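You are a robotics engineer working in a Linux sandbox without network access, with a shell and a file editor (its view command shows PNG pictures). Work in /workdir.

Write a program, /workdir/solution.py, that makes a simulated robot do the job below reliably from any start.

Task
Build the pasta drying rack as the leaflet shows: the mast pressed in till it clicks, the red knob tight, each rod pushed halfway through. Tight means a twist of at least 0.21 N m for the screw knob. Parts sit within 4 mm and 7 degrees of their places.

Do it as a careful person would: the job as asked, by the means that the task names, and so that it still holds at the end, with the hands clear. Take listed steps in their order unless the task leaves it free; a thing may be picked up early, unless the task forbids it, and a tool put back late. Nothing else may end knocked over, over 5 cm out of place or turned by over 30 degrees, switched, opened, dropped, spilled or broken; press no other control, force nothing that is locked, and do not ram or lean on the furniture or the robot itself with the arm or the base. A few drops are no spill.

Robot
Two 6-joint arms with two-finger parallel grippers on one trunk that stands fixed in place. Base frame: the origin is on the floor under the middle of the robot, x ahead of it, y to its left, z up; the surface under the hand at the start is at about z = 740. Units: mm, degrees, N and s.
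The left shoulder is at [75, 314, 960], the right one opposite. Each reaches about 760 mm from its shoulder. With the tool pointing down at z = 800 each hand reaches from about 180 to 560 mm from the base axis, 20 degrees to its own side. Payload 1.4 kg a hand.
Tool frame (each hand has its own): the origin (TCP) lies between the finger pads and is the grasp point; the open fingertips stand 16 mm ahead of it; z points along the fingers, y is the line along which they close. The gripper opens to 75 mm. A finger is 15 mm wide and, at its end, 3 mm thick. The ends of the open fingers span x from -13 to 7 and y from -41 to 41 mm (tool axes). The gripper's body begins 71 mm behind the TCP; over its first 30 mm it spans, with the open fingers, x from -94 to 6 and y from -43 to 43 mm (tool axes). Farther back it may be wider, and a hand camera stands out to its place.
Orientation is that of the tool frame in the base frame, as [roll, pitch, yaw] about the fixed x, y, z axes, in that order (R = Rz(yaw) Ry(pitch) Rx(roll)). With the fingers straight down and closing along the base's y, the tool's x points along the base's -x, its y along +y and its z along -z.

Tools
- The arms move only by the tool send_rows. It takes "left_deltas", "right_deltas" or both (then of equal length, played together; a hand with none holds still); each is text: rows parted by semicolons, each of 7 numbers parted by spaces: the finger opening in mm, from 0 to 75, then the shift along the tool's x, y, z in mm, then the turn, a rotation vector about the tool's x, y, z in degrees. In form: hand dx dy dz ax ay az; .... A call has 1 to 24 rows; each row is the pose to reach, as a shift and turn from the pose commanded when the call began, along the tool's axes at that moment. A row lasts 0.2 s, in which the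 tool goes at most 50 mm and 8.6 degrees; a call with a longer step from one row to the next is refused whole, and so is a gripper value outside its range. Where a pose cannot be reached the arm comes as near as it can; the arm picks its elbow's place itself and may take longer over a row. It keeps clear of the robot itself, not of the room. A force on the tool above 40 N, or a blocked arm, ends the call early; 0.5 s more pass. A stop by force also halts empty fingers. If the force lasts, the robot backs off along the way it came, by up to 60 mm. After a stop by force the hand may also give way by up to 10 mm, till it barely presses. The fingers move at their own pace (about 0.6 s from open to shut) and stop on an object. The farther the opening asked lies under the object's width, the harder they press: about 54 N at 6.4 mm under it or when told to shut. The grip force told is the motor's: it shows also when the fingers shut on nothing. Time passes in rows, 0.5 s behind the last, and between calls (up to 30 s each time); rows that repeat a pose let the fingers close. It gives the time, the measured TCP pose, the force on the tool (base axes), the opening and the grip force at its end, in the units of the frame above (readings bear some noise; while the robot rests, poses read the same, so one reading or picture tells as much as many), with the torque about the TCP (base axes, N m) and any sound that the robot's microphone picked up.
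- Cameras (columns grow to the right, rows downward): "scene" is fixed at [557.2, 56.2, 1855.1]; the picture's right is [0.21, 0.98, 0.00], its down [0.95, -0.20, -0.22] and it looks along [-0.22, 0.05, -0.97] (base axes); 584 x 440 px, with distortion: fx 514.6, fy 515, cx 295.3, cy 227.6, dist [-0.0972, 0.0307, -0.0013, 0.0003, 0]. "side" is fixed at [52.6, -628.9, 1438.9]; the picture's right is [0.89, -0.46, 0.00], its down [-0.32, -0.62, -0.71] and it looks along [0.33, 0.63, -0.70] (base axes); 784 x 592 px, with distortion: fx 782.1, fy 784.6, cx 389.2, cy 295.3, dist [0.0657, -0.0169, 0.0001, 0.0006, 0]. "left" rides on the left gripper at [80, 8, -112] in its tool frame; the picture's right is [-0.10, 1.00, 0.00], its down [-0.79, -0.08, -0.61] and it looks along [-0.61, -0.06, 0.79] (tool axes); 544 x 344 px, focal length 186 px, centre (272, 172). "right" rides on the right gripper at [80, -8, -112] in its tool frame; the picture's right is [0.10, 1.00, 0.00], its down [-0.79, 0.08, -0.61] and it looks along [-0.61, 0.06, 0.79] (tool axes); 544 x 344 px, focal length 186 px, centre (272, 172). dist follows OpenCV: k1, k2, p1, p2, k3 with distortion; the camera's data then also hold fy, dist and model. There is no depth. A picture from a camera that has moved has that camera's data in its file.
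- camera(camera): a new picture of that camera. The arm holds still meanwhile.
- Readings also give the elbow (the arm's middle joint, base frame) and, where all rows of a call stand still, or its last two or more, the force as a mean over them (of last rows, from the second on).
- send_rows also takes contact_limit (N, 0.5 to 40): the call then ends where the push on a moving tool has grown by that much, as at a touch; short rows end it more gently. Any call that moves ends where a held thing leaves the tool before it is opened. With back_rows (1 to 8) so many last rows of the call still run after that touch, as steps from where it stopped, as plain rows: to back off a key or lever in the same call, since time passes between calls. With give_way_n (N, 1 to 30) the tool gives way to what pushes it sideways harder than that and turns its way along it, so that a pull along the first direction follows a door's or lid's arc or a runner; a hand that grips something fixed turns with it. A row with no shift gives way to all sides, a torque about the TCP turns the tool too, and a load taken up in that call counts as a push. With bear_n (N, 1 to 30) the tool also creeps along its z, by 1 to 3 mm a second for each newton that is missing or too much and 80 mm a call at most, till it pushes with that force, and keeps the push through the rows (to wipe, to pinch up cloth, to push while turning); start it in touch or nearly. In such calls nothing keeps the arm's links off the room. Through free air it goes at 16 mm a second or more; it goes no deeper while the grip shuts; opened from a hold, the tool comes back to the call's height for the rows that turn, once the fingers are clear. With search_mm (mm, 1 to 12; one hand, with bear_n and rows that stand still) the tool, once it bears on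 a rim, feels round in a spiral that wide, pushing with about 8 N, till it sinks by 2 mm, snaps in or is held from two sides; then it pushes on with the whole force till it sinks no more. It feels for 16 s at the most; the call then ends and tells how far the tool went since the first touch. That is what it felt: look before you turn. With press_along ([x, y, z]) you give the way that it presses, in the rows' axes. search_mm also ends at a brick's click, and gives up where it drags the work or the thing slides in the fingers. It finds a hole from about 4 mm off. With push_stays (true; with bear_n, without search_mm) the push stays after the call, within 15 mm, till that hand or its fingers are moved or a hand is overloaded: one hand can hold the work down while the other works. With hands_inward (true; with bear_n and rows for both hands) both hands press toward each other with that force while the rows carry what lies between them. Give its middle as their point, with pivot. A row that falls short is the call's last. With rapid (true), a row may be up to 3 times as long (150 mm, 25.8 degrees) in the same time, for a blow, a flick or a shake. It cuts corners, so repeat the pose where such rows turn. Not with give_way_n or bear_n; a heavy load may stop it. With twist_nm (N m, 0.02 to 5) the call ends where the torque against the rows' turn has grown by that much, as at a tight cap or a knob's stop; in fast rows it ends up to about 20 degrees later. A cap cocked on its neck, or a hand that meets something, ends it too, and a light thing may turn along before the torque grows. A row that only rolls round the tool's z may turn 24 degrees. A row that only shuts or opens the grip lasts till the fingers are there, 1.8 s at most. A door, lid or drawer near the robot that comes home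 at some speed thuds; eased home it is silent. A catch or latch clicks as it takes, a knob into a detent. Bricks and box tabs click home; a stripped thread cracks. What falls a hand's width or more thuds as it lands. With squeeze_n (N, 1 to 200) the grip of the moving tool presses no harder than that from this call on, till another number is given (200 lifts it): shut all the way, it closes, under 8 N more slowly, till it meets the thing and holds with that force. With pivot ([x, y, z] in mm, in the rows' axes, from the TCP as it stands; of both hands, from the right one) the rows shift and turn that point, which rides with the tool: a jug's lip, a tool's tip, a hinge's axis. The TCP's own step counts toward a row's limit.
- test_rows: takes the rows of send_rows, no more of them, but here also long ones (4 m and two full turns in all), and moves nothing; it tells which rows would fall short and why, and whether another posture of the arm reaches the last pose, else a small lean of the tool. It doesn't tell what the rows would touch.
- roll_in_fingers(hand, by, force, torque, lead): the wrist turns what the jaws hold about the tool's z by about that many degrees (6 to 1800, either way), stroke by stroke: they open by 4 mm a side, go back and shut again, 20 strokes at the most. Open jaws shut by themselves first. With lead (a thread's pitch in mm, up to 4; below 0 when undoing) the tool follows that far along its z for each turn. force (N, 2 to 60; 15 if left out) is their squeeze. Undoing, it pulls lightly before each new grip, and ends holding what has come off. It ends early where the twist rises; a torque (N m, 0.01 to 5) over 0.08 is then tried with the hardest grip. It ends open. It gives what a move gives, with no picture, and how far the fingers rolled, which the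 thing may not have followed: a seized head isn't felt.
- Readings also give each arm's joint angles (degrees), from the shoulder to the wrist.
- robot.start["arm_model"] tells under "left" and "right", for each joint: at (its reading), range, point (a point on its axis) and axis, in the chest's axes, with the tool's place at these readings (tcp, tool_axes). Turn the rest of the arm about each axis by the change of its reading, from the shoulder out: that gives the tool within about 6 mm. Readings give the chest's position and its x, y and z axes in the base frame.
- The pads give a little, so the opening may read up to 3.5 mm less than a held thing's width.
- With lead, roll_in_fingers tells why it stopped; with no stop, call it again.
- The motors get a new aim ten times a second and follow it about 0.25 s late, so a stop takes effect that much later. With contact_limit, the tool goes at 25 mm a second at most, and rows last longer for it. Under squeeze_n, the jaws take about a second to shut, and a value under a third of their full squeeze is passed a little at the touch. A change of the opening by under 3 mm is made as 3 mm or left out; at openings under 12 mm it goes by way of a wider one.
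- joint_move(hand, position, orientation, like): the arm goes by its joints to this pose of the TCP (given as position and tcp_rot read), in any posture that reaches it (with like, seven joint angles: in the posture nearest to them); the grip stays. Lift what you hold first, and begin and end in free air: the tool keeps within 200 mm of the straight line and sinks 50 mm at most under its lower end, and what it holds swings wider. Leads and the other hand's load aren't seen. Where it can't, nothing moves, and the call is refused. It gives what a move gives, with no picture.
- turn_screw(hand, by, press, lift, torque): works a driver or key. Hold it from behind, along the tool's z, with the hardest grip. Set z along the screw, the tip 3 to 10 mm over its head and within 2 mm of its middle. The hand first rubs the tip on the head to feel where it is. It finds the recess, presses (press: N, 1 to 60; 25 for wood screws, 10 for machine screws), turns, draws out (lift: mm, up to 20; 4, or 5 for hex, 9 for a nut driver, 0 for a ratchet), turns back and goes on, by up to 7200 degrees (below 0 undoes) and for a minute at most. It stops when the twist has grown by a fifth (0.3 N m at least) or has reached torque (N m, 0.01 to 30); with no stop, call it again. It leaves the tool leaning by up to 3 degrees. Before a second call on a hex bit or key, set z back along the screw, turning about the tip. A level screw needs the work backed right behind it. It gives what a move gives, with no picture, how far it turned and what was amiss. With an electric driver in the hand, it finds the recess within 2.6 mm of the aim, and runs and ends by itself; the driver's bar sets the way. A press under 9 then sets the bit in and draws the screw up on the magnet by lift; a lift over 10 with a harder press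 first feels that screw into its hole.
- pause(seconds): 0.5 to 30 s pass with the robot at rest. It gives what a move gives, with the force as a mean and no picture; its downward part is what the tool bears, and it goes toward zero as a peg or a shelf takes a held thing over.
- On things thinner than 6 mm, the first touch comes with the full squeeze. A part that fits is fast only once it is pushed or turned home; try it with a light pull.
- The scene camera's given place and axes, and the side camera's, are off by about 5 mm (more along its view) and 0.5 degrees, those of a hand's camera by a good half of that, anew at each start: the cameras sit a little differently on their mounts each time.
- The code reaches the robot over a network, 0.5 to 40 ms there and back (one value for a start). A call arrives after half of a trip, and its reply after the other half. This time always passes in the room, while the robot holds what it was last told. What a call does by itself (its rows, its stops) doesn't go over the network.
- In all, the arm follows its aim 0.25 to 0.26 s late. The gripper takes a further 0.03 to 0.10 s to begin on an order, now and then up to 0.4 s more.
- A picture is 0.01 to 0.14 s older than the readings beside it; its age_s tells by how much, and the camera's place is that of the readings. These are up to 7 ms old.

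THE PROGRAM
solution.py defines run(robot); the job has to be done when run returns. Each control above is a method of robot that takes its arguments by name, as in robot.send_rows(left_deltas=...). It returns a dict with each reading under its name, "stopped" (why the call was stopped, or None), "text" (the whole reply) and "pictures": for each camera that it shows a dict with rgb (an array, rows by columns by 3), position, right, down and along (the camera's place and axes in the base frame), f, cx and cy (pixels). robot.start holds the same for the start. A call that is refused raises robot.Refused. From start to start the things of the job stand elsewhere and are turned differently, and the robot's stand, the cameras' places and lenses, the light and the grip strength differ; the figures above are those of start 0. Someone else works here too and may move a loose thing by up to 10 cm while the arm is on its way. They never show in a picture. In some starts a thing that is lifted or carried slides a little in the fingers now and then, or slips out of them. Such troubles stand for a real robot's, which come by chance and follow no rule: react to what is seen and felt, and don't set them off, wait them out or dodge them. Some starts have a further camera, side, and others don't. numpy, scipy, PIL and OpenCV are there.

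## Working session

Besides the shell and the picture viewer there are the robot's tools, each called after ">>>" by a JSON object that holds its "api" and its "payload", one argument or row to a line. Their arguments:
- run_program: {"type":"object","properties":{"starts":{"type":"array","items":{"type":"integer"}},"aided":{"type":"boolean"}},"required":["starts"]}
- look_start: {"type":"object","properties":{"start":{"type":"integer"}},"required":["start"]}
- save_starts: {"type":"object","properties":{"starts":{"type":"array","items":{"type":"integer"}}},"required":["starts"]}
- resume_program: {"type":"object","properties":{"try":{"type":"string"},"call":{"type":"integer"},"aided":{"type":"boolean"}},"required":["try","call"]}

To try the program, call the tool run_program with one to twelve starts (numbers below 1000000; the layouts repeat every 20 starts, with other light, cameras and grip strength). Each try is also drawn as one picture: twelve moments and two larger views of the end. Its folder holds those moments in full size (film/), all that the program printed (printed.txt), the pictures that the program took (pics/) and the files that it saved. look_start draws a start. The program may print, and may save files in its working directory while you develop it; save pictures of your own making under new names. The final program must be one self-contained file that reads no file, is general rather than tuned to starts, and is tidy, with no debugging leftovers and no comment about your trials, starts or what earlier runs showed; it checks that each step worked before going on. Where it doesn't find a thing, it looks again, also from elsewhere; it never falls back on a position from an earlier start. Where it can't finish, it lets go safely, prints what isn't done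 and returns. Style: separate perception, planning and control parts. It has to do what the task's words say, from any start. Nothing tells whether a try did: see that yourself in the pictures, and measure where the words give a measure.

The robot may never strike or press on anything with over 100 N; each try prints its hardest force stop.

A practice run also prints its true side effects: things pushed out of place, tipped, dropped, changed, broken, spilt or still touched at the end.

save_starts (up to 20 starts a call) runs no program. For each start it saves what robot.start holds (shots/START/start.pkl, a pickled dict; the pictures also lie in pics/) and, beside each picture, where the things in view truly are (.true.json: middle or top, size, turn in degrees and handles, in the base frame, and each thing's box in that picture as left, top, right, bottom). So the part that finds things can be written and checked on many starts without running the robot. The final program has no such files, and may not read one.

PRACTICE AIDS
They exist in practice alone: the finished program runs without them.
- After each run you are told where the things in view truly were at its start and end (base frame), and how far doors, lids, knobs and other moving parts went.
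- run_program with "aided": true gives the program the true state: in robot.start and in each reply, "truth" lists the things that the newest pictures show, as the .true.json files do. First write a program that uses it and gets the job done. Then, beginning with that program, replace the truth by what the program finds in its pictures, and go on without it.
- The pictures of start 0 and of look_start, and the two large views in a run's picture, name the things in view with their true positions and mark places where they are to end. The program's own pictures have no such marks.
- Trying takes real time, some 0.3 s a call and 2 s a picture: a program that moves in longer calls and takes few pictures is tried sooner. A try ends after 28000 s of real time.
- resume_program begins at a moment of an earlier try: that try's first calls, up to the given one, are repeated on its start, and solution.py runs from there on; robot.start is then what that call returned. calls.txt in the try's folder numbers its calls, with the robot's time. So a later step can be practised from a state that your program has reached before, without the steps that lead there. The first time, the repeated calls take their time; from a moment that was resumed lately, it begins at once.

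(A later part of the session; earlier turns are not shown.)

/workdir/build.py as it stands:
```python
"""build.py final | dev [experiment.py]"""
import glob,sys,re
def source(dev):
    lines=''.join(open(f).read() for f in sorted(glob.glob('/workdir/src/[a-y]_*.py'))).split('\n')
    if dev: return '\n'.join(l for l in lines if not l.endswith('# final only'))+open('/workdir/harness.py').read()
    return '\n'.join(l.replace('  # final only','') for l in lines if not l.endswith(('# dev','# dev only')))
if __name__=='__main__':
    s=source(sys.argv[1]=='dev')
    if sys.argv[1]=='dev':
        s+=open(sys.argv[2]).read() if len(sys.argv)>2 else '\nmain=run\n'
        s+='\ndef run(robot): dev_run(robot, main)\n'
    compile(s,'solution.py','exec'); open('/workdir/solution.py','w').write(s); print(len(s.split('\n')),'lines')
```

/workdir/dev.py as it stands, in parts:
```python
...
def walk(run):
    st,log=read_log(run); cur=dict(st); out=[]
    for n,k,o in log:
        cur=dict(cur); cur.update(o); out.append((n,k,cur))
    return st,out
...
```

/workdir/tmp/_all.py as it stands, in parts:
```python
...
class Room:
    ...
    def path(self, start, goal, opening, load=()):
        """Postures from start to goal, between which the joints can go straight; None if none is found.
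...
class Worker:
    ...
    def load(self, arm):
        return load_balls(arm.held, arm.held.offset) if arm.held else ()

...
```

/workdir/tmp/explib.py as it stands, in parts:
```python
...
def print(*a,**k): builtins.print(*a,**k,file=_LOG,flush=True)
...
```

View /workdir/tmp/v.png

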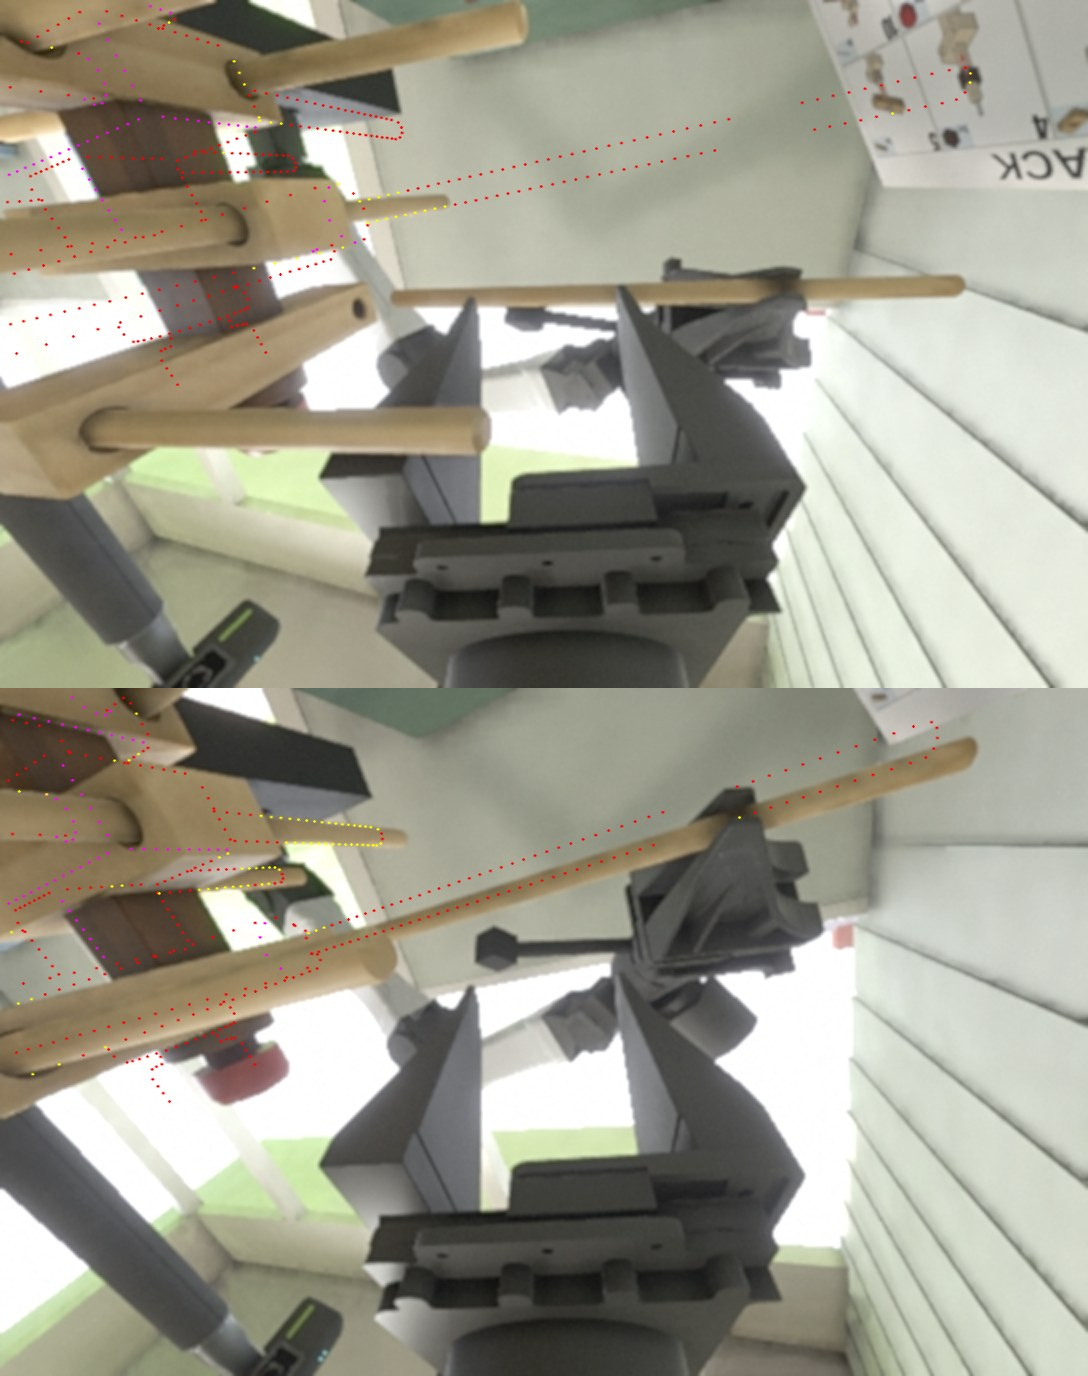

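```bash
cd /workdir && cat > tmp/q14.py <<'EOF'
from dev import *
st,log=walk('028_start82')
for i,(n,k,c) in enumerate(log[785:801],786): print(i,n,list(k)[:1],c.get('t'),c.get('left_position'),c.get('left_contact_force'),c.get('left_joint angles'),[ (p.get('age_s'),np.round(p['position'])) for p in c.get('pictures',{}).values()], [l for l in c['text'].split('\n') if 'longer' in l or 'reach' in l])
print(log[787][1]['left_deltas'][-700:])
print(log[787][2]['text'])
# how often is the lag large after free moves?
for d in sorted(glob.glob('/workdir/runs/02[78]_start*')):
    if os.path.exists(d+'/traces.pkl'):
        for t in pickle.load(open(d+'/traces.pkl','rb')):
            if t[7] and np.abs(t[5]-t[4]-t[9]).max()>3.0: print(d[-7:],t[0],t[1],t[4].round(),(t[5]-t[4]).round(1),t[8])
EOF
./py tmp/q14.py | sed 's/\.00//g' | cut -c1-260
```

```text
786 send_rows ['right_deltas'] 1251.7 [117.6, 508.1, 1086.1] [0.8, 0.8, 1.0] [-75.2, -50.3, 0.0, 124.7, 48.1, 89.1, 0.2] [] []
787 send_rows ['left_deltas'] 1257.2 [401.2, 403.8, 1137.7] [-2.1, -1.3, -3.0] [-29.6, -2.6, 0.0, 80.7, 63.0, 53.2, -36.6] [] []
788 send_rows ['left_deltas'] 1260.8 [491.8, -6.6, 1092.7] [-6.9, -0.9, -2.5] [18.9, 47.3, 0.0, 33.3, 72.3, 14.8, -75.7] [] []
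789 camera ['camera'] 1260.8 [491.8, -6.6, 1092.7] [-6.9, -0.9, -2.5] [18.9, 47.3, 0.0, 33.3, 72.3, 14.8, -75.7] [(0.026, array([453, -108, 1063]))] []
790 camera ['camera'] 1260.8 [491.8, -6.6, 1092.7] [-6.9, -0.9, -2.5] [18.9, 47.3, 0.0, 33.3, 72.3, 14.8, -75.7] [(0.031, array([546, 109, 1042]))] []
791 camera ['camera'] 1260.8 [491.8, -6.6, 1092.7] [-6.9, -0.9, -2.5] [18.9, 47.3, 0.0, 33.3, 72.3, 14.8, -75.7] [(0.053, array([377, 502, 2141]))] []
792 send_rows ['right_deltas'] 1265.7 [499.7, -9.8, 1094.1] [-4.8, -2.0, -2.4] [18.9, 47.7, 0.0, 33.2, 69.2, 14.5, -75.7] [] []
793 send_rows ['right_deltas'] 1266.6 [499.7, -9.8, 1094.1] [-6.4, -2.9, -3.7] [18.9, 47.7, 0.0, 33.2, 69.2, 14.5, -75.7] [] []
794 send_rows ['right_deltas'] 1267.3 [499.7, -9.9, 1094.1] [-5.8, -2.7, -2.9] [18.9, 47.7, 0.0, 33.2, 69.2, 14.5, -75.7] [] []
795 send_rows ['right_deltas'] 1268.2 [499.7, -9.9, 1094.1] [-5.0, -2.8, -3.3] [18.9, 47.7, 0.0, 33.2, 69.2, 14.5, -75.7] [] []
796 send_rows ['right_deltas'] 1268.9 [499.7, -9.9, 1094.1] [-4.9, -2.9, -3.2] [18.9, 47.7, 0.0, 33.2, 69.2, 14.5, -75.7] [] []
797 send_rows ['right_deltas'] 1269.7 [499.7, -9.9, 1094.1] [-6.1, -2.3, -2.1] [18.9, 47.7, 0.0, 33.2, 69.2, 14.5, -75.7] [] []
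798 camera ['camera'] 1269.7 [499.7, -9.9, 1094.1] [-6.1, -2.3, -2.1] [18.9, 47.7, 0.0, 33.2, 69.2, 14.5, -75.7] [(0.023, array([443, -106, 1065]))] []
799 camera ['camera'] 1269.7 [499.7, -9.9, 1094.1] [-6.1, -2.3, -2.1] [18.9, 47.7, 0.0, 33.2, 69.2, 14.5, -75.7] [(0.051, array([554, 106, 1046]))] []
800 camera ['camera'] 1269.7 [499.7, -9.9, 1094.1] [-6.1, -2.3, -2.1] [18.9, 47.7, 0.0, 33.2, 69.2, 14.5, -75.7] [(0.039, array([377, 502, 2141]))] []
801 send_rows ['right_deltas'] 1274.2 [499.8, -10.0, 1094.1] [-5.6, -3.0, -2.7] [19.0, 47.8, 0.0, 33.1, 69.2, 14.5, -75.7] [] []
1283 11.7654;54.0 -54.3495 -62.9805 79.7462 22.1212 -4.4999 15.4866;54.0 -65.5250 -85.1946 99.4805 27.8072 -6.0761 19.1630;54.0 -75.1696 -109.6465 118.3346 33.4524 -7.8096 22.6518;54.0 -83.1601 -136.2391 136.1165 39.0618 -9.6976 25.9389;54.0 -89.6388 -166.3490
t: 1260.8
left_position: [491.8, -6.6, 1092.7]
left_tcp_rot: [134.9, 71.2, 31.3]
left_contact_force: [-6.9, -0.9, -2.5]
left_torque: [-0.07, -0.33, 0.02]
left_grip_width: 54.5
left_grip_force: 0.0
left_joint angles: [18.9, 47.3, 0.0, 33.3, 72.3, 14.8, -75.7]
left_elbow: [262.0, 230.9, 1139.0]
right_position: [581.3, -66.6, 1037.5]
right_tcp_rot: [116.8, 11.6, 148.1]
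right_contact_force: [-4.2, -2.0, -1.5]
right_torque: [-0.05, -0.04, -0.01]
right_grip_width: 8.6
right_grip_force: 50.2
right_joint angles: [11.2, 32.7, 0.0, 76.0, 14.5, 53.9, 55.9]
right_elbow: [218.9, -268.0, 1182.0]
left joints allow a turn about the tool's z of: [40.0, -10.0]
chest position: [0.1, -0.1, 960.0]
chest axes: [[1.0, 0.0, 0.0], [0.0, 1.0, 0.0], [0.0, 0.0, 1.0]]
start68 181 left [-54 3 101 27 -57 -39] [1 2.60 1 3.10 2.80 -0.50] spacer
start68 182 left [-54 3 101 25 -58 -38] [1.30 2.20 3 2.10 3.80 0.50] spacer
start68 183 left [-54 3 100 27 -58 -38] [0.50 3 1.60 3.40 3.10 -0.60] spacer
start68 184 left [-54 2 102 24 -57 -38] [1.20 1.90 2.50 3.40 3.70 0.50] spacer
start68 187 left [-53 4 100 26 -56 -39] [0.70 2.60 3.20 2.80 4.10 -1] spacer
start68 188 left [-53 2 101 26 -55 -38] [0.60 2.10 2.80 5.20 4.30 -0.30] spacer
start68 189 left [-53 3 100 26 -56 -39] [0.50 3.30 1.80 5.30 4.40 -0.80] spacer
start68 190 left [-53 3 101 26 -56 -39] [0.40 3.50 3.70 4.90 4.50 0] spacer
start68 191 left [-54 3 101 26 -56 -38] [0.50 3.70 3.70 5.80 5.10 0.30] spacer
start68 192 left [-54 4 100 27 -56 -39] [0.40 3.80 2.50 5.80 5.10 -1] spacer
start68 195 left [-53 4 99 28 -56 -40] [0.60 3.50 3.90 3.20 5.10 -1.20] spacer
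start68 196 left [-53 3 101 26 -55 -39] [0.50 2.50 3.60 7.20 6.10 -0.50] spacer
start68 197 left [-53 4 100 27 -56 -40] [0.40 3.90 2.50 6.80 6.30 -0.30] spacer
start68 198 left [-53 2 102 25 -55 -39] [0.30 2.80 3.50 7.80 6.30 0.60] spacer
start68 199 left [-54 3 100 26 -55 -38] [-0.30 4.10 2.90 6.70 5.40 -0.10] spacer
start68 200 left [-53 2 102 24 -55 -38] [0.10 2.90 3.40 8.20 6.40 -0.30] spacer
start68 203 left [-54 4 99 28 -56 -40] [-0.10 4 3.70 4.20 6.40 -1.20] spacer
start68 204 left [-53 2 101 26 -55 -40] [0.10 2.90 3.20 8.70 6.80 0.40] spacer
start68 205 left [-53 3 100 27 -55 -39] [0.20 3.80 2.80 7.40 6.90 0.40] spacer
start68 206 left [-53 2 102 25 -55 -39] [0.10 2.70 3.70 8.20 6.50 0.50] spacer
start68 207 left [-53 3 100 26 -55 -39] [-0.40 4.40 2.70 7.90 6 -0.40] spacer
start68 208 left [-54 3 101 26 -56 -39] [-0.50 4.50 4.40 8.20 7 -0.40] spacer
start68 211 left [-54 4 100 27 -56 -40] [-0.10 4.60 3.60 5.50 7.20 -1.40] spacer
start68 212 left [-53 3 101 26 -55 -40] [0 2.90 4.20 9 7.90 0.60] spacer
start68 213 left [-53 2 102 24 -55 -38] [0.10 5 4.20 9.80 7.80 -0.20] spacer
start68 214 left [-54 3 102 24 -56 -38] [-0.40 4.90 4.80 9.20 7.60 -0.60] spacer
start68 215 left [-53 1 104 22 -56 -38] [-0 3.50 4.10 10.50 8.10 -0.30] spacer
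start68 216 left [-54 2 102 23 -56 -37] [-0.70 5 3.30 9.20 7.40 -0.50] spacer
start68 226 left [-54 4 98 29 -56 -40] [-0.40 3.20 3.80 3.70 7 -0.70] spacer
start68 227 left [-54 3 100 27 -56 -40] [-0 2.70 3.50 8.50 6.90 -0.30] spacer
start68 228 left [-54 4 100 28 -56 -40] [0 4 2.30 8.50 7.80 -0.50] spacer
start68 229 left [-54 4 98 30 -56 -40] [0.10 3.90 3.10 7.70 8.30 -0.50] spacer
start68 230 left [-53 3 100 28 -55 -40] [0.10 2.80 3.70 8.90 8 -0.40] spacer
start68 231 left [-53 4 99 29 -55 -40] [0 4.30 2.60 8.60 8.10 -0.40] spacer
start68 234 left [-54 4 99 28 -56 -39] [-0.30 4.30 3.70 5 7.40 -1] spacer
start68 235 left [-54 3 101 26 -55 -39] [-0 3 4.20 8.90 7.20 -0.30] spacer
start68 236 left [-53 3 100 27 -55 -39] [0.10 4.40 3 8.80 8 -0.40] spacer
start68 237 left [-53 2 102 26 -55 -39] [0.10 3 4.30 9.20 7.90 0.60] spacer
start68 238 left [-53 3 100 27 -55 -39] [0.10 4.70 3 9.10 8.30 -0.20] spacer
start68 239 left [-54 4 99 29 -55 -40] [-0.40 4.90 3.40 8.70 7.60 -1.20] spacer
start68 242 left [-54 4 99 28 -55 -40] [-0.30 4.40 4.20 5.40 7.90 -1.50] spacer
start68 243 left [-53 2 101 26 -55 -40] [-0 3.50 4.20 10.40 8.40 0.60] spacer
start68 244 left [-54 4 99 28 -55 -40] [-0.60 4.90 3.70 8.90 8 -0.50] spacer
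start68 245 left [-53 2 101 26 -55 -40] [-0.10 3.40 4.40 10.30 8.60 0.80] spacer
start68 246 left [-53 3 100 28 -55 -40] [-0 4.70 3.80 9.10 9 -0.30] spacer
start68 247 left [-53 2 101 26 -54 -40] [-0.10 3.60 4.10 10.80 8.50 -0.30] spacer
start68 250 left [-54 4 99 28 -55 -40] [-0.40 4.60 4.40 5.70 8.30 -1.30] spacer
start68 251 left [-53 2 101 26 -55 -40] [-0.10 3.50 4.30 10.80 8.30 0.70] spacer
start68 252 left [-53 3 100 27 -55 -39] [-0 4.70 3.30 10.10 8.90 -0.20] spacer
start68 253 left [-53 2 102 25 -54 -40] [-0.10 3.70 4.10 11.20 8.70 -0.40] spacer
start68 254 left [-54 3 100 27 -56 -39] [-0.40 4.60 3.90 9.30 6.10 0.20] spacer
start68 255 left [-54 3 101 26 -56 -39] [-0.10 5.10 4.90 10.50 9 -1] spacer
start68 258 left [-53 4 99 28 -54 -40] [0 5.10 4.60 5.70 7.70 -1.40] spacer
start68 259 left [-53 2 102 26 -54 -40] [0.20 4 4.30 11.80 8.50 0.50] spacer
start68 260 left [-53 2 102 25 -54 -39] [0 5.30 4.70 11.50 8.60 0] spacer
start68 261 left [-54 4 101 26 -57 -38] [0 5 4 10.20 6.80 -0.50] spacer
start68 262 left [-54 4 101 26 -57 -39] [0.20 5.30 5.10 10.70 8.80 -0.90] spacer
start68 263 left [-54 2 103 24 -56 -39] [0.10 4 4.80 11.90 8.90 0.50] spacer
start68 274 left [-53 3 100 27 -55 -40] [0.30 3.90 3.90 4.50 5.80 -0.30] spacer
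start68 275 left [-53 2 102 25 -54 -39] [0.10 2.80 3.90 9.30 6.40 -0.20] spacer
start68 276 left [-53 2 101 27 -54 -40] [0.10 4.10 2.80 9 6.80 -0.20] spacer
start68 277 left [-53 3 100 28 -54 -40] [0.10 4.40 2.90 8.90 7.10 -1.10] spacer
start68 278 left [-53 2 102 26 -54 -40] [0.10 3.10 4.10 9.60 7.20 0.70] spacer
start68 279 left [-53 3 100 28 -54 -40] [0.10 4.40 3.50 8.60 7.30 -0.20] spacer
start68 282 left [-53 3 100 27 -55 -40] [-0.10 4.80 4.10 5.30 7.60 -1] spacer
start68 283 left [-53 2 102 25 -55 -40] [0 3.30 4.10 10.30 7.80 0.90] spacer
start68 284 left [-53 3 100 27 -55 -39] [0.20 4.40 3.60 8.90 7.60 0.30] spacer
start68 285 left [-53 1 103 24 -54 -39] [0.10 3.50 3.90 10.80 7.60 -0.20] spacer
start68 286 left [-53 2 101 26 -54 -39] [0.20 4.70 3.20 9.50 7.90 -0.20] spacer
start68 287 left [-53 3 100 28 -54 -39] [0.20 4.80 3.30 9.40 8.10 -1.50] spacer
start68 290 left [-53 3 100 27 -55 -40] [-0.20 5.30 3.80 6.10 7.60 -1.60] spacer
start68 291 left [-53 2 102 25 -55 -40] [-0.40 3.30 4.60 10 7.90 0.90] spacer
start68 292 left [-53 3 101 27 -55 -39] [-0 5.10 3.20 10.20 8.50 -0.40] spacer
start68 293 left [-54 3 101 26 -55 -39] [-0.50 5.30 4.60 10.70 8.10 -0.40] spacer
start68 294 left [-53 2 103 24 -55 -39] [-0.10 3.80 4.50 11.40 8.60 0.70] spacer
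start68 295 left [-54 3 101 26 -55 -38] [-0.60 5.20 3.80 9.90 8.10 -0.60] spacer
start68 298 left [-54 4 100 27 -55 -40] [-0.40 5.30 4.60 6.50 8.60 -1.80] spacer
start68 299 left [-53 2 101 26 -55 -40] [-0.20 3.80 4.70 11.70 9.10 -0.40] spacer
start68 300 left [-53 3 102 25 -55 -39] [-0.10 5 5.20 11.40 9.90 0.30] spacer
start68 301 left [-53 1 103 24 -54 -39] [-0.20 4.10 4.70 12.40 9 -0.40] spacer
start68 302 left [-54 3 101 25 -56 -38] [-0.30 5 4 10.90 6.70 -0.10] spacer
start68 303 left [-54 1 104 23 -55 -40] [-0.20 4 4.60 12.10 9 -0.30] spacer
start68 306 left [-53 3 101 26 -54 -40] [-0.20 5.50 4.20 7 7.60 -1.30] spacer
start68 307 left [-53 1 103 24 -54 -39] [-0.70 4 4.30 11.90 7.70 0.50] spacer
start68 308 left [-54 3 102 25 -56 -38] [-0.50 4.90 3.30 11.20 6.30 0.10] spacer
start68 309 left [-54 3 102 25 -56 -38] [-0.10 5 5.10 11.10 9 -0.40] spacer
start68 310 left [-54 1 104 23 -55 -38] [-0.10 3.90 4.50 12.50 8.90 -0.40] spacer
start68 311 left [-53 3 101 26 -55 -38] [-0.10 4.70 4.50 10.10 9.30 -0.20] spacer
start68 321 left [-54 4 99 28 -56 -40] [-0.60 4.30 3.50 4.40 7.20 -1] spacer
start68 322 left [-54 4 98 30 -56 -40] [-0.30 4.30 2.90 8.10 7.90 -1.50] spacer
start68 323 left [-54 3 101 27 -55 -40] [-0.10 3.30 3.60 7.20 8.60 -0] spacer
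start68 324 left [-54 4 99 29 -55 -40] [-0.70 4.80 2.90 8.20 7.70 -1.80] spacer
start68 325 left [-54 4 98 31 -56 -41] [-0.30 4.80 3.10 8.10 8.30 -1.80] spacer
start68 326 left [-54 3 100 28 -55 -40] [-0.20 3.20 4 6.70 8.90 0.10] spacer
start68 329 left [-54 4 100 27 -56 -39] [-0.40 5.30 3.70 5.30 8.30 -1.70] spacer
start68 330 left [-54 3 101 26 -56 -39] [-0.20 5.20 4.60 9.10 8.50 -1.80] spacer
start68 331 left [-54 4 99 28 -56 -40] [0 5.20 3.20 9 9.10 -1.90] spacer
start68 332 left [-54 2 102 25 -56 -39] [-0.10 3.90 3.80 8.20 8.90 -0.20] spacer
start68 333 left [-54 4 100 27 -56 -39] [-0 4.90 3.70 8.10 9.30 -1] spacer
start68 334 left [-54 4 101 26 -56 -39] [-0 5.30 4.30 9.80 9.40 -2] spacer
start68 337 left [-52 4 97 32 -52 -42] [0.10 3.50 3.30 6.40 8.30 -1.30] spacer
start68 338 left [-52 5 95 34 -52 -40] [0.10 5.30 3.60 8.30 8.20 -0.50] spacer
start68 339 left [-52 5 96 34 -52 -41] [-0 5.50 4.80 9 8.20 -1.80] spacer
start68 340 left [-52 4 98 31 -52 -41] [-0 4.30 4.20 10.10 8.60 -0.90] spacer
start68 341 left [-52 5 95 34 -52 -41] [-0 5.20 4.20 8.20 8.70 -1] spacer
start68 342 left [-52 4 98 31 -52 -41] [-0 4.30 4.10 10.40 8.60 -0.70] spacer
start68 345 left [-53 4 96 33 -51 -41] [-0.50 3.20 3.40 6.50 7.90 -1.30] spacer
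start68 346 left [-52 5 97 33 -51 -40] [-0.10 5.30 4.90 9.80 8.60 -0.20] spacer
start68 347 left [-52 5 97 32 -51 -40] [-0.20 5.60 4.90 10.30 9.10 -0.90] spacer
start68 348 left [-53 6 95 34 -51 -40] [-0.80 5.70 3.80 9.80 8.70 -1] spacer
start68 349 left [-52 4 97 32 -51 -41] [-0.30 4.30 4.50 11.50 9.80 -1.10] spacer
start68 350 left [-53 5 95 34 -52 -40] [-1 5.70 3.90 10 9 -1] spacer
start68 353 left [-53 4 98 30 -52 -40] [-1.10 4.50 3.60 7.20 8.50 -1.40] spacer
start68 354 left [-53 4 99 29 -53 -38] [-1.10 5.90 4.40 11.10 9.30 -0.90] spacer
start68 355 left [-53 3 100 27 -53 -39] [-0.40 4.40 4.30 12 9.80 -0.90] spacer
start68 356 left [-53 4 98 29 -53 -38] [-0.30 5.40 4 10.10 10.10 -1.10] spacer
start68 357 left [-53 3 100 27 -53 -38] [-0.40 4.20 4.30 11.80 10 -0.70] spacer
start68 358 left [-53 4 98 30 -53 -38] [-0.30 5.40 4.10 10.10 10.10 -0.90] spacer
start68 369 left [-54 5 98 29 -56 -38] [0.20 3.70 2.70 5.90 4.70 -0.60] spacer
start68 370 left [-53 3 100 28 -53 -37] [0.40 3.50 3.10 9.20 6.70 -0.10] spacer
start68 371 left [-53 4 98 29 -53 -37] [0.10 4.60 2.90 8.20 7 -0.70] spacer
start68 372 left [-53 5 97 31 -53 -37] [0.10 4.90 3.10 8.10 7.10 -1.80] spacer
start68 373 left [-53 5 97 31 -54 -38] [0.20 5.10 4.60 8.20 7.60 -1.50] spacer
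start68 374 left [-53 5 97 31 -54 -38] [0.10 5.10 4.90 8.60 7.70 -0.90] spacer
start68 377 left [-53 4 98 29 -53 -37] [0.30 5.20 3.80 6.10 7.30 -1.20] spacer
start68 378 left [-53 4 99 28 -53 -37] [0.10 5.60 4.50 10.20 8 -0.90] spacer
start68 379 left [-53 5 97 30 -53 -37] [0.10 5.50 3.70 9.50 8.10 -2.10] spacer
start68 380 left [-53 3 99 28 -53 -37] [0.10 4.20 4.50 10.60 8.10 -1] spacer
start68 381 left [-53 5 98 30 -53 -37] [0.10 5.50 3.50 10 8.20 -2.20] spacer
start68 382 left [-53 3 100 27 -53 -37] [0.10 4.20 4.50 10.90 8.30 -0.90] spacer
start68 385 left [-54 4 98 29 -54 -38] [-0.10 5.10 4.20 6.90 8 -1.80] spacer
start68 386 left [-53 5 99 28 -54 -37] [0 5.40 5 10.90 9 -0.30] spacer
start68 387 left [-53 3 101 26 -53 -37] [-0.10 4.40 4.30 12.30 8.80 -0.10] spacer
start68 388 left [-54 5 99 28 -55 -36] [-0.20 5.30 4 10.60 6.40 -0.70] spacer
start68 389 left [-54 3 101 26 -54 -37] [-0.10 4 4.50 12 9 -1.20] spacer
start68 390 left [-53 4 99 28 -54 -36] [0 5.20 4 10.70 9.50 -0.80] spacer
start68 393 left [-53 5 98 28 -54 -37] [-0.30 5.50 4.20 7 7.80 -2.20] spacer
start68 394 left [-53 3 100 26 -54 -37] [-0.10 4.20 4.50 12 8.70 -0.20] spacer
start68 395 left [-54 5 99 28 -56 -36] [-0.10 5.30 3.90 10.90 6.60 -0.60] spacer
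start68 396 left [-54 5 100 27 -56 -37] [0.10 5.40 5.20 11.40 9.20 -1.80] spacer
start68 397 left [-54 3 101 25 -55 -37] [0 4.40 4.50 12.70 9 -0.20] spacer
start68 398 left [-54 4 99 27 -55 -36] [0.10 5.40 3.90 11.20 9.40 -0.80] spacer
start68 401 left [-53 5 98 29 -54 -38] [0 5.50 4.40 6.80 7.90 -1.90] spacer
start68 402 left [-53 5 99 28 -54 -37] [0.10 5.70 5.20 11.50 8.80 -0.30] spacer
start68 403 left [-53 5 99 28 -54 -37] [0.10 6 5.40 11.80 9.10 -0.40] spacer
start68 404 left [-53 4 100 27 -54 -36] [0.20 6.30 5.40 12.50 9.40 -0.80] spacer
start68 405 left [-53 4 101 26 -54 -36] [0.10 6.50 5.60 12.60 9.50 -1.20] spacer
start68 406 left [-53 5 99 28 -54 -36] [0.10 6.20 4.40 11.70 9.60 -1.10] spacer
start68 416 left [-55 5 98 28 -59 -38] [0.50 4.10 3.60 6.30 5.50 -0.70] spacer
start68 417 left [-54 4 100 28 -56 -38] [0.20 3.60 3.70 10.30 7.20 -0.70] spacer
start68 418 left [-54 4 99 29 -56 -37] [0.20 4.90 2.80 9.50 8.30 -0.20] spacer
< truncated lines 189-789 >
....20 3.40 10.70 -8.90 0.30] spacer
start68 1457 left [-17 5 103 19 63 38] [0 5.50 4.10 6.70 -9.50 1.70] spacer
start68 1458 left [-17 4 105 17 63 39] [0.70 4.30 4.10 11.90 -8.90 0.20] spacer
start68 1459 left [-17 4 105 16 63 38] [0.30 5.60 4.40 11.90 -9.50 0] spacer
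start68 1460 left [-17 2 107 14 62 37] [0.30 4.40 4 12.80 -9.40 -0.60] spacer
start68 1461 left [-17 4 105 16 62 36] [0.30 5.30 3.60 11 -9.50 0.10] spacer
start68 1462 left [-17 2 107 13 62 36] [0.30 4.20 3.90 12.80 -9.30 0.40] spacer
start68 1465 left [-18 5 103 19 62 38] [0.10 5.50 4.20 6.70 -9.50 1.70] spacer
start68 1466 left [-17 4 105 18 62 38] [0.70 4 4.40 11.40 -8.80 0.20] spacer
start68 1467 left [-17 4 106 16 62 37] [0.40 5.40 4.60 11.90 -9.40 0.20] spacer
start68 1468 left [-17 2 107 13 62 37] [0.40 4.40 3.90 13.10 -9.30 -0.40] spacer
start68 1469 left [-17 3 106 15 62 36] [0.40 5.30 3.30 11.30 -9.20 0.40] spacer
start68 1470 left [-17 2 108 12 61 36] [0.40 4.30 3.90 12.60 -9 0.40] spacer
start68 1480 left [-18 5 103 18 63 37] [-0.30 4.80 2.90 5.30 -7.80 1.30] spacer
start68 1481 left [-17 4 104 18 63 37] [-0.20 5.10 3.60 8.60 -8.20 1.40] spacer
start68 1482 left [-17 5 103 19 64 38] [-0.60 5.20 2.50 9 -8.50 1.80] spacer
start68 1483 left [-17 5 104 18 64 38] [-0.20 5.40 3.90 9.50 -8.40 0.90] spacer
start68 1484 left [-18 3 105 16 62 38] [-0.50 4.10 3.40 10.50 -8.10 -0] spacer
start68 1485 left [-17 4 104 18 63 37] [-0.10 5.30 3.10 8.90 -8.20 0.30] spacer
start68 1488 left [-18 6 103 19 63 38] [-0.60 5.50 3.80 6.30 -9.40 2.20] spacer
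start68 1489 left [-18 4 104 17 62 39] [-0.20 4.40 3.50 11.30 -9 0.70] spacer
start68 1490 left [-18 5 103 19 62 38] [-0 5.60 3 10.10 -8.60 0.80] spacer
start68 1491 left [-18 5 104 18 63 38] [-0.10 5.70 4.60 10.10 -8.80 1.50] spacer
start68 1492 left [-18 4 105 16 63 38] [-0.10 4 4.60 10.40 -8.90 -0.10] spacer
start68 1493 left [-18 6 103 19 63 38] [0 5.40 3.80 9.50 -8.70 0.90] spacer
start68 1496 left [-18 6 103 18 63 39] [-0.60 5.90 4.20 6.90 -10.40 1.90] spacer
start68 1497 left [-18 4 104 17 62 39] [-0.20 4.50 4.40 11.90 -9.90 0.50] spacer
start68 1498 left [-18 5 105 16 62 38] [-0.10 6.10 4.70 11.70 -9.60 0] spacer
start68 1499 left [-18 5 103 18 62 38] [-0 6 3.80 10.70 -9.60 1] spacer
start68 1500 left [-18 4 106 15 62 38] [-0 4.70 4.30 12.70 -9.50 0.80] spacer
start68 1501 left [-18 5 104 17 62 38] [-0 5.70 4 10.50 -9.40 0.70] spacer
start68 1504 left [-18 6 103 18 62 38] [-0.40 6.10 4.70 7.30 -10.60 2.20] spacer
start68 1505 left [-18 4 105 16 62 38] [0.50 4.70 4.80 12.50 -9.70 0.60] spacer
start68 1506 left [-18 5 105 15 62 37] [0.10 6 5.30 12.50 -10.40 0.30] spacer
start68 1507 left [-18 3 107 13 61 37] [0.10 4.80 4.60 13.60 -10.10 -0.10] spacer
start68 1508 left [-18 4 106 14 61 36] [0.10 5.80 3.70 12.30 -10.30 0.50] spacer
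start68 1509 left [-18 2 107 13 60 36] [0.10 4.50 4.80 12.80 -9.80 0.60] spacer
start68 1512 left [-17 6 105 14 68 38] [-0.30 5.30 4.30 9.90 -8.10 1.30] spacer
start68 1513 left [-17 3 107 12 63 38] [0.50 2.70 3.90 12.20 -7.10 -1.20] spacer
start68 1514 left [-17 4 106 14 63 36] [0.10 5.30 3.50 10.90 -8.50 -0.10] spacer
start68 1515 left [-17 3 108 11 63 36] [0.10 4.20 4.10 12.40 -8.50 -0.30] spacer
start68 1516 left [-17 3 108 11 63 35] [0.10 5.30 4.70 11.90 -8.60 -0.20] spacer
start68 1517 left [-17 2 109 9 62 35] [0.10 4.40 4.10 13 -8.50 -0.30] spacer
start68 1527 left [-17 5 103 19 64 40] [0.40 4.30 3.10 5.20 -7.80 1.40] spacer
start68 1528 left [-17 4 104 18 63 40] [0.10 3.10 3.30 9.50 -8.20 0.20] spacer
start68 1529 left [-17 4 104 19 63 40] [0.10 4.50 2.30 9.40 -8.50 0.30] spacer
start68 1530 left [-17 5 102 20 64 40] [0.70 4.80 2.70 9 -7.90 1.40] spacer
start68 1531 left [-17 4 104 18 63 40] [0.30 3.50 3.40 10.10 -8.40 0.50] spacer
start68 1532 left [-17 5 102 21 63 40] [0.20 4.60 3.10 8.80 -8.80 1.30] spacer
start68 1535 left [-17 5 103 19 64 40] [0.40 5.10 3.50 5.80 -10.10 1.40] spacer
start68 1536 left [-17 4 104 18 64 40] [0.10 3.30 4.10 10 -9.30 -0.50] spacer
start68 1537 left [-17 5 102 20 64 39] [0.20 5 3.30 9.50 -9.40 0.70] spacer
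start68 1538 left [-17 4 105 17 64 39] [0.10 3.70 3.80 10.80 -9.30 0.30] spacer
start68 1539 left [-17 5 103 19 64 39] [0.10 5 3.40 9.50 -9.30 0.60] spacer
start68 1540 left [-17 4 105 17 63 39] [0.20 3.90 3.80 10.90 -9 0.40] spacer
start68 1543 left [-17 5 103 19 64 40] [0.10 5.20 4 6.10 -9.90 1.30] spacer
start68 1544 left [-17 4 104 18 63 40] [0.10 3.60 4.40 10.40 -9.70 -0.50] spacer
start68 1545 left [-17 4 105 16 63 38] [0.10 5.50 4.30 11.40 -9.70 0.20] spacer
start68 1546 left [-17 3 107 14 62 38] [0.20 4.30 3.70 12.30 -9.50 -0.10] spacer
start68 1547 left [-17 4 106 15 62 37] [0.10 5.30 3.10 10.70 -9.70 0.50] spacer
start68 1548 left [-17 4 104 18 62 38] [0.10 5.20 3.40 10 -9.80 1.70] spacer
start68 1551 left [-17 5 103 18 63 39] [0.10 5.80 3.90 6.50 -10.30 2.50] spacer
start68 1552 left [-17 4 105 17 62 39] [0.10 4.50 3.80 12.10 -9.90 0.80] spacer
start68 1553 left [-17 4 105 16 62 39] [0.10 5.60 4.40 11.60 -10.30 0.20] spacer
start68 1554 left [-18 2 107 14 61 38] [0.20 4.60 3.90 12.40 -9.80 -0.10] spacer
start68 1555 left [-17 5 105 15 64 37] [0.40 5.30 3.50 11.20 -7.60 0.30] spacer
start68 1556 left [-17 3 107 12 63 38] [0.20 4.40 3.70 12.60 -9.50 0.50] spacer
start68 1559 left [-17 5 103 18 63 40] [-0.10 5.70 3.80 6.50 -10 1.90] spacer
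start68 1560 left [-17 4 105 17 63 40] [0.60 4 4.40 10.60 -9.10 -0.40] spacer
start68 1561 left [-17 4 106 15 63 39] [0.20 5.50 4.30 12 -10.20 0.20] spacer
start68 1562 left [-17 3 107 14 62 38] [0.30 4.20 4.40 11.80 -9.80 -0.40] spacer
start68 1563 left [-17 5 105 15 65 37] [0.40 5.30 3.70 10.80 -7.60 0.20] spacer
start68 1564 left [-17 3 107 13 64 38] [0.30 4 4.40 11.70 -9.70 0.40] spacer
start68 1574 left [-18 4 105 16 62 39] [-0.50 4.30 3.20 5.80 -7 0.40] spacer
start68 1575 left [-18 3 105 16 62 39] [-0.30 4.90 3.80 9.10 -6.80 0.70] spacer
start68 1576 left [-17 4 104 17 64 39] [-0.40 4.90 2.60 9.70 -5.20 1] spacer
start68 1577 left [-18 3 106 15 63 39] [-0.60 3.60 3.50 10.70 -7.10 -0.20] spacer
start68 1578 left [-18 4 105 17 63 38] [-0.10 5.10 2.80 9.50 -6.90 0.30] spacer
start68 1579 left [-18 4 106 15 63 38] [-0.20 5.40 4 10.60 -7.60 0.60] spacer
start68 1582 left [-18 4 104 17 62 40] [-0.60 5.50 3.80 6.90 -8.40 1.30] spacer
start68 1583 left [-18 3 106 16 62 40] [-0.30 4 3.80 11.50 -8.20 -0.30] spacer
start68 1584 left [-18 4 104 17 62 39] [-0.10 5.40 3.20 10.50 -7.90 0.20] spacer
start68 1585 left [-18 3 107 14 62 39] [-0 4.20 3.60 12 -7.80 -0.20] spacer
start68 1586 left [-18 4 105 16 62 38] [-0.10 5.40 3.20 10.60 -8 0.20] spacer
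start68 1587 left [-18 4 106 14 62 38] [-0.10 5.50 4.20 11.50 -8.20 0.50] spacer
start68 1590 left [-18 5 104 16 63 39] [-0.50 5.80 4.10 7.40 -9.70 1.50] spacer
start68 1591 left [-18 3 106 15 62 39] [0.20 4.30 4.30 11.90 -8.80 -0.40] spacer
start68 1592 left [-18 4 107 13 62 38] [-0.10 5.80 4.40 12.50 -9.30 -0.30] spacer
start68 1593 left [-18 2 109 11 62 38] [-0 4.60 3.80 13.70 -8.80 -0.50] spacer
start68 1594 left [-18 3 107 12 61 37] [-0 5.50 3.10 12.10 -9.10 0] spacer
start68 1595 left [-18 1 109 11 60 36] [0.10 4.40 4 12.90 -8.40 0.30] spacer
start68 1598 left [-17 5 106 14 67 40] [-0.40 5.10 3.80 8.50 -7.20 0.40] spacer
start68 1599 left [-17 3 107 13 65 39] [-0 4 3.90 12 -8.30 -1.20] spacer
start68 1600 left [-18 2 108 11 62 38] [-0.10 3.90 3.90 12.20 -8 -1.30] spacer
start68 1601 left [-17 3 107 12 64 37] [0.10 5 3.10 11.50 -6.30 -0.60] spacer
start68 1602 left [-18 2 109 10 62 36] [0.20 3.80 3.90 12.30 -7.80 -0.60] spacer
start68 1603 left [-18 3 108 11 62 36] [0 5.20 3 11.60 -8.70 0.40] spacer
start68 1606 left [-18 4 105 16 62 39] [-0.10 5.50 3.80 6.80 -9.10 1.50] spacer
start68 1607 left [-18 3 107 14 62 39] [0.30 4.10 4.10 11.50 -8 -0.90] spacer
start68 1608 left [-18 3 108 13 62 37] [0.10 5.30 4.30 12.30 -9.20 -0.40] spacer
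start68 1609 left [-18 1 109 11 61 37] [0.20 4.20 4 12.80 -8.70 -0.80] spacer
start68 1610 left [-18 3 107 12 63 36] [0.20 5.20 3.50 11.20 -6.40 -0.30] spacer
start68 1611 left [-18 2 109 10 61 36] [0.30 4 4.10 12.50 -8.30 0.10] spacer
start71 137 left [-20 15 63 73 41 45] [-0.40 3.10 -3.30 2.30 1.40 1.50] short block
start71 174 left [-24 15 68 63 41 41] [-0.30 3.10 -3.20 2.70 1.40 1.20] spacer
start71 200 left [3 58 74 16 -6 -13] [-0.80 3.50 -1.50 -0.20 -0.60 1.20] None
start71 237 left [-0 66 62 8 -7 -100] [0 3.40 -3.10 0.30 0.60 -0] None
start71 239 left [-0 69 62 6 -6 -100] [0.10 3.30 -3 0.30 0.80 0.80] None
start71 240 left [-0 69 62 4 -6 -100] [-0.20 3.30 -1.40 0.40 0.10 0.30] None
start71 241 left [-0 70 63 3 -6 -100] [-0.20 3.10 -1.20 0.30 -0 0.40] None
start71 248 left [11 70 41 69 52 86] [-0.10 4.10 -5 2.90 0.60 0.90] None
start71 250 left [11 70 44 64 52 84] [-0.90 4.40 -4.70 3 -1.30 0.40] None
start71 251 left [11 72 46 61 52 84] [-0.90 4.40 -5.60 3.20 -1.20 1.30] None
start71 256 left [11 69 43 67 52 84] [-0.80 0.90 -5.50 3.30 -0.80 1.20] medium block
start71 298 left [-24 17 64 66 39 41] [-0.30 3.20 -3.30 2.40 1.50 1.50] spacer
start72 133 right [-4 -50 123 57 -2 -4] [2.50 -1 3.10 -1.20 1.40 1.90] None
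start72 180 right [-6 -49 122 58 -4 -6] [4.90 -2.50 4.90 -2.20 3.50 3.80] None
start72 201 right [43 33 121 -33 43 21] [0.40 4 -2.40 -2.20 2.10 0.90] None
start72 203 right [38 41 113 -35 39 17] [-0.10 3.90 -4.40 -1 0.70 -0.30] None
start72 204 right [37 41 113 -35 39 17] [-0 3.90 -3.70 -0.50 0.70 0.20] None
start72 205 right [37 41 113 -35 38 17] [0.10 3.90 -4 -0.30 0.40 0.40] None
start72 206 right [37 41 113 -35 38 17] [0.20 4.10 -4.10 -0.30 1.90 0.20] None
start72 210 right [42 35 120 -33 43 20] [0.60 3.90 -3.90 -2 1.90 0.90] None
start72 212 right [38 42 112 -35 39 17] [-0.20 3.90 -4.10 -1.70 0.40 -0.40] None
start72 214 right [37 42 113 -35 36 17] [0.10 1.10 -3.70 -0 1.10 0.90] None
start72 215 right [37 42 112 -34 36 17] [0.20 1.20 -4.20 -1 1.90 1] None
start72 220 right [-6 -49 123 58 -5 -6] [5.70 -2.60 3.10 -2.10 4.10 4.10] None
start72 222 right [42 33 120 -33 42 20] [0.50 4 -2.40 -2.60 2 0.70] None
start72 224 right [38 41 114 -35 38 17] [-0.10 3.90 -4 -1.70 0.90 -0.40] None
start72 225 right [38 41 114 -36 38 17] [-0.20 3.80 -4 -0.40 0.70 0.20] None
start72 226 right [38 41 114 -36 38 17] [0.10 3.80 -4.10 -0.60 1.60 0.10] None
start72 227 right [38 41 114 -36 38 17] [0.20 4 -4.40 -0.50 2 0.10] None
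start72 231 right [42 34 121 -35 42 20] [0.60 4 -3.90 -1.80 2 0.70] None
start72 233 right [38 42 113 -37 38 16] [-0.20 3.90 -4.20 -1.40 0.40 -0.30] None
start72 235 right [37 42 114 -37 35 16] [0.20 1.20 -3.80 -0.40 0.60 0.20] None
start72 236 right [37 42 113 -37 35 16] [0.20 1.20 -3.40 -0.60 1.80 0.20] None
start73 67 right [-78 -51 126 51 -3 1] [2.70 0 -0 0.50 4.50 0.50] None
start73 195 right [67 1 92 60 47 61] [-1.80 0.70 -3.80 1.80 -2.40 -0.20] medium block
start73 196 right [67 1 91 60 47 61] [-1.70 0.60 -3.50 1.80 -2.30 0.20] medium block
start73 208 right [71 61 63 7 26 25] [-0.60 2.60 -5.20 2.50 -1.30 1] None
start73 210 right [71 64 62 6 27 26] [0.30 2.20 -4 2.80 0.20 2.10] None
start73 211 right [71 67 62 2 27 26] [0.20 2.40 -4.10 2 -1.40 2.30] None
start73 214 right [72 67 64 -1 29 26] [-0.10 0.60 -3.40 3.30 -1.60 2] None
start73 216 right [71 62 61 9 26 27] [-0.60 -0.90 -4.20 3.50 -1.40 2] spacer
start73 245 right [-79 -50 125 50 -4 2] [2.70 0 -0 2.30 4.20 1.80] None
start73 333 right [33 14 69 78 -41 -64] [-1.10 2.80 -3.40 2.10 -2.30 -0.20] None
start73 339 right [33 13 69 77 -40 -64] [-1.20 3 -3.40 2 -2.20 -0.20] None
start73 345 right [33 13 70 77 -40 -64] [-1.10 2.80 -3.50 2.20 -2.40 -0.50] None
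start73 354 right [33 13 70 77 -40 -64] [-1.10 2.90 -3.50 2.10 -2.20 -0.40] None
start73 360 right [33 13 70 77 -40 -64] [-1.20 2.70 -3.10 1.90 -2.30 -0.30] None
start73 366 right [33 13 71 77 -40 -64] [-1.20 3 -3.60 2.20 -2.40 -0.60] None
start73 375 right [33 13 70 77 -40 -64] [-1.20 2.80 -3.30 2.10 -2.40 -0.40] None
start73 381 right [33 13 71 77 -40 -64] [-1.20 2.90 -3.50 2.20 -2.20 -0.50] None
start73 387 right [33 13 71 77 -40 -64] [-1.20 2.60 -3.10 1.90 -2.60 -0.50] None
start73 396 right [34 13 71 76 -40 -64] [-1.30 2.80 -3.30 2.10 -2.40 -0.60] None
start73 402 right [33 13 71 76 -40 -64] [-1.10 2.80 -3.50 2.10 -2.20 -0.40] None
start73 417 right [33 13 71 76 -40 -64] [-1.10 2.60 -3.10 1.90 -2.40 -0.30] None
start73 423 right [33 12 72 76 -40 -64] [-1.20 2.80 -3.30 1.90 -2.40 -0.50] None
start73 429 right [33 12 72 76 -40 -64] [-1.20 2.90 -3.50 2.10 -2.20 -0.30] None
start73 877 right [33 -62 145 47 -0 -53] [1.30 1.70 -0.40 -0.20 -0 3] rod
start73 1033 right [6 -55 142 54 -31 -70] [2.20 0.80 0.10 -1.50 1.50 3.40] rod
start73 1035 right [4 -54 142 53 -32 -70] [1.40 0.60 -0.50 -0.50 -0.10 3.30] rod
start73 1042 right [5 -54 142 53 -32 -71] [1.90 0.60 -0.60 -0.40 0.50 3.50] rod
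start73 1131 right [-78 -50 126 50 -3 1] [2.50 -0.20 -0.10 2.70 4.20 0.50] None
start73 1142 right [-77 -50 126 50 -3 1] [2.10 -0.20 0 0.60 3.20 1] None
start73 1193 right [-77 -50 126 50 -2 2] [1.90 0.20 -0.60 2.80 3.50 0.30] None
start74 65 left [-16 2 139 -10 54 26] [-0.60 0.10 -0.90 -10.20 5.60 1.10] mast
start74 79 left [75 -49 128 58 -1 -0] [0.30 -1.80 -4.60 -2.50 -0.40 0.50] mast
start74 95 left [-8 42 85 46 -9 8] [-1.90 1.50 0.40 -1.10 8.70 -8.30] mast
start74 97 left [-9 44 88 37 -8 10] [-2.60 3.40 3.30 -2.80 8.70 -12.20] mast
start74 98 left [-11 44 89 37 -7 13] [-2.80 4 3.60 -1.80 7.50 -12.70] mast
start74 99 left [-12 44 89 36 -7 15] [-2.80 4.20 3.70 -1.80 7.60 -13.60] mast
start76 130 right [4 -52 126 54 4 2] [-4.20 1.40 0.10 1.40 -3 -2.20] None
start76 195 right [4 -52 125 54 5 1] [-4.40 1.20 0.40 0.90 -4.60 -2.10] None
start76 233 right [4 -51 125 54 4 1] [-4.40 1 0.50 0.90 -3.10 -3.20] None
start76 236 right [60 1 148 -61 61 43] [0.30 -1.10 1.30 2.50 -0.30 3] None
start76 262 right [3 -53 126 53 4 1] [-3.80 1.90 -2.20 1.60 -4 -2.80] None
start76 296 right [4 -52 126 53 4 1] [-4.50 1.50 -0.10 -0.50 -4.50 -2] None
start76 359 right [4 -52 126 53 5 2] [-5 1 0.30 -0.70 -5 -3.40] None
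start76 547 right [69 73 48 15 26 21] [1 -0.30 4.10 -2.30 -1.40 1.50] rod
start76 549 right [69 74 44 18 26 22] [1.10 -0.50 3.40 -0.60 -1 1.40] rod
start76 557 right [3 -51 125 54 3 1] [-3.40 0.60 0.60 1.20 -3.40 -2.50] None
start76 874 right [73 -25 121 44 28 66] [-1.70 -2 -0.10 0.30 -3.10 -0.60] rod
start76 876 right [74 -25 121 44 29 67] [-0.90 -0.80 -0.10 0.30 -3 -0.10] rod
start76 899 right [71 -27 122 43 23 66] [-1.80 -0.70 -0.10 0.30 -3.10 -0.60] rod
start76 945 right [71 -26 121 44 25 65] [-1.70 -1.70 -0.10 0.20 -3 -0.50] rod
start76 977 right [2 -52 126 53 2 1] [-3.90 1.20 -0.10 1.70 -3.70 -3.10] None
start78 592 left [-23 54 34 76 59 76] [-0.30 2.50 -3.70 3.30 1 0.60] None
start80 140 left [-34 26 87 32 -9 -10] [-0.90 1.20 0.30 4.50 0.60 -2.70] None
start82 788 left [-19 47 33 72 75 76] [0.10 1.90 -1.30 7.60 1.30 1.40] None
start87 340 right [39 36 136 -18 -61 -13] [0 0.20 -0.30 -0.40 3.10 -1.10] None
start87 609 right [23 54 36 78 -60 -71] [-0.10 1.90 -4.40 2.20 -1.20 -1.20] None
```

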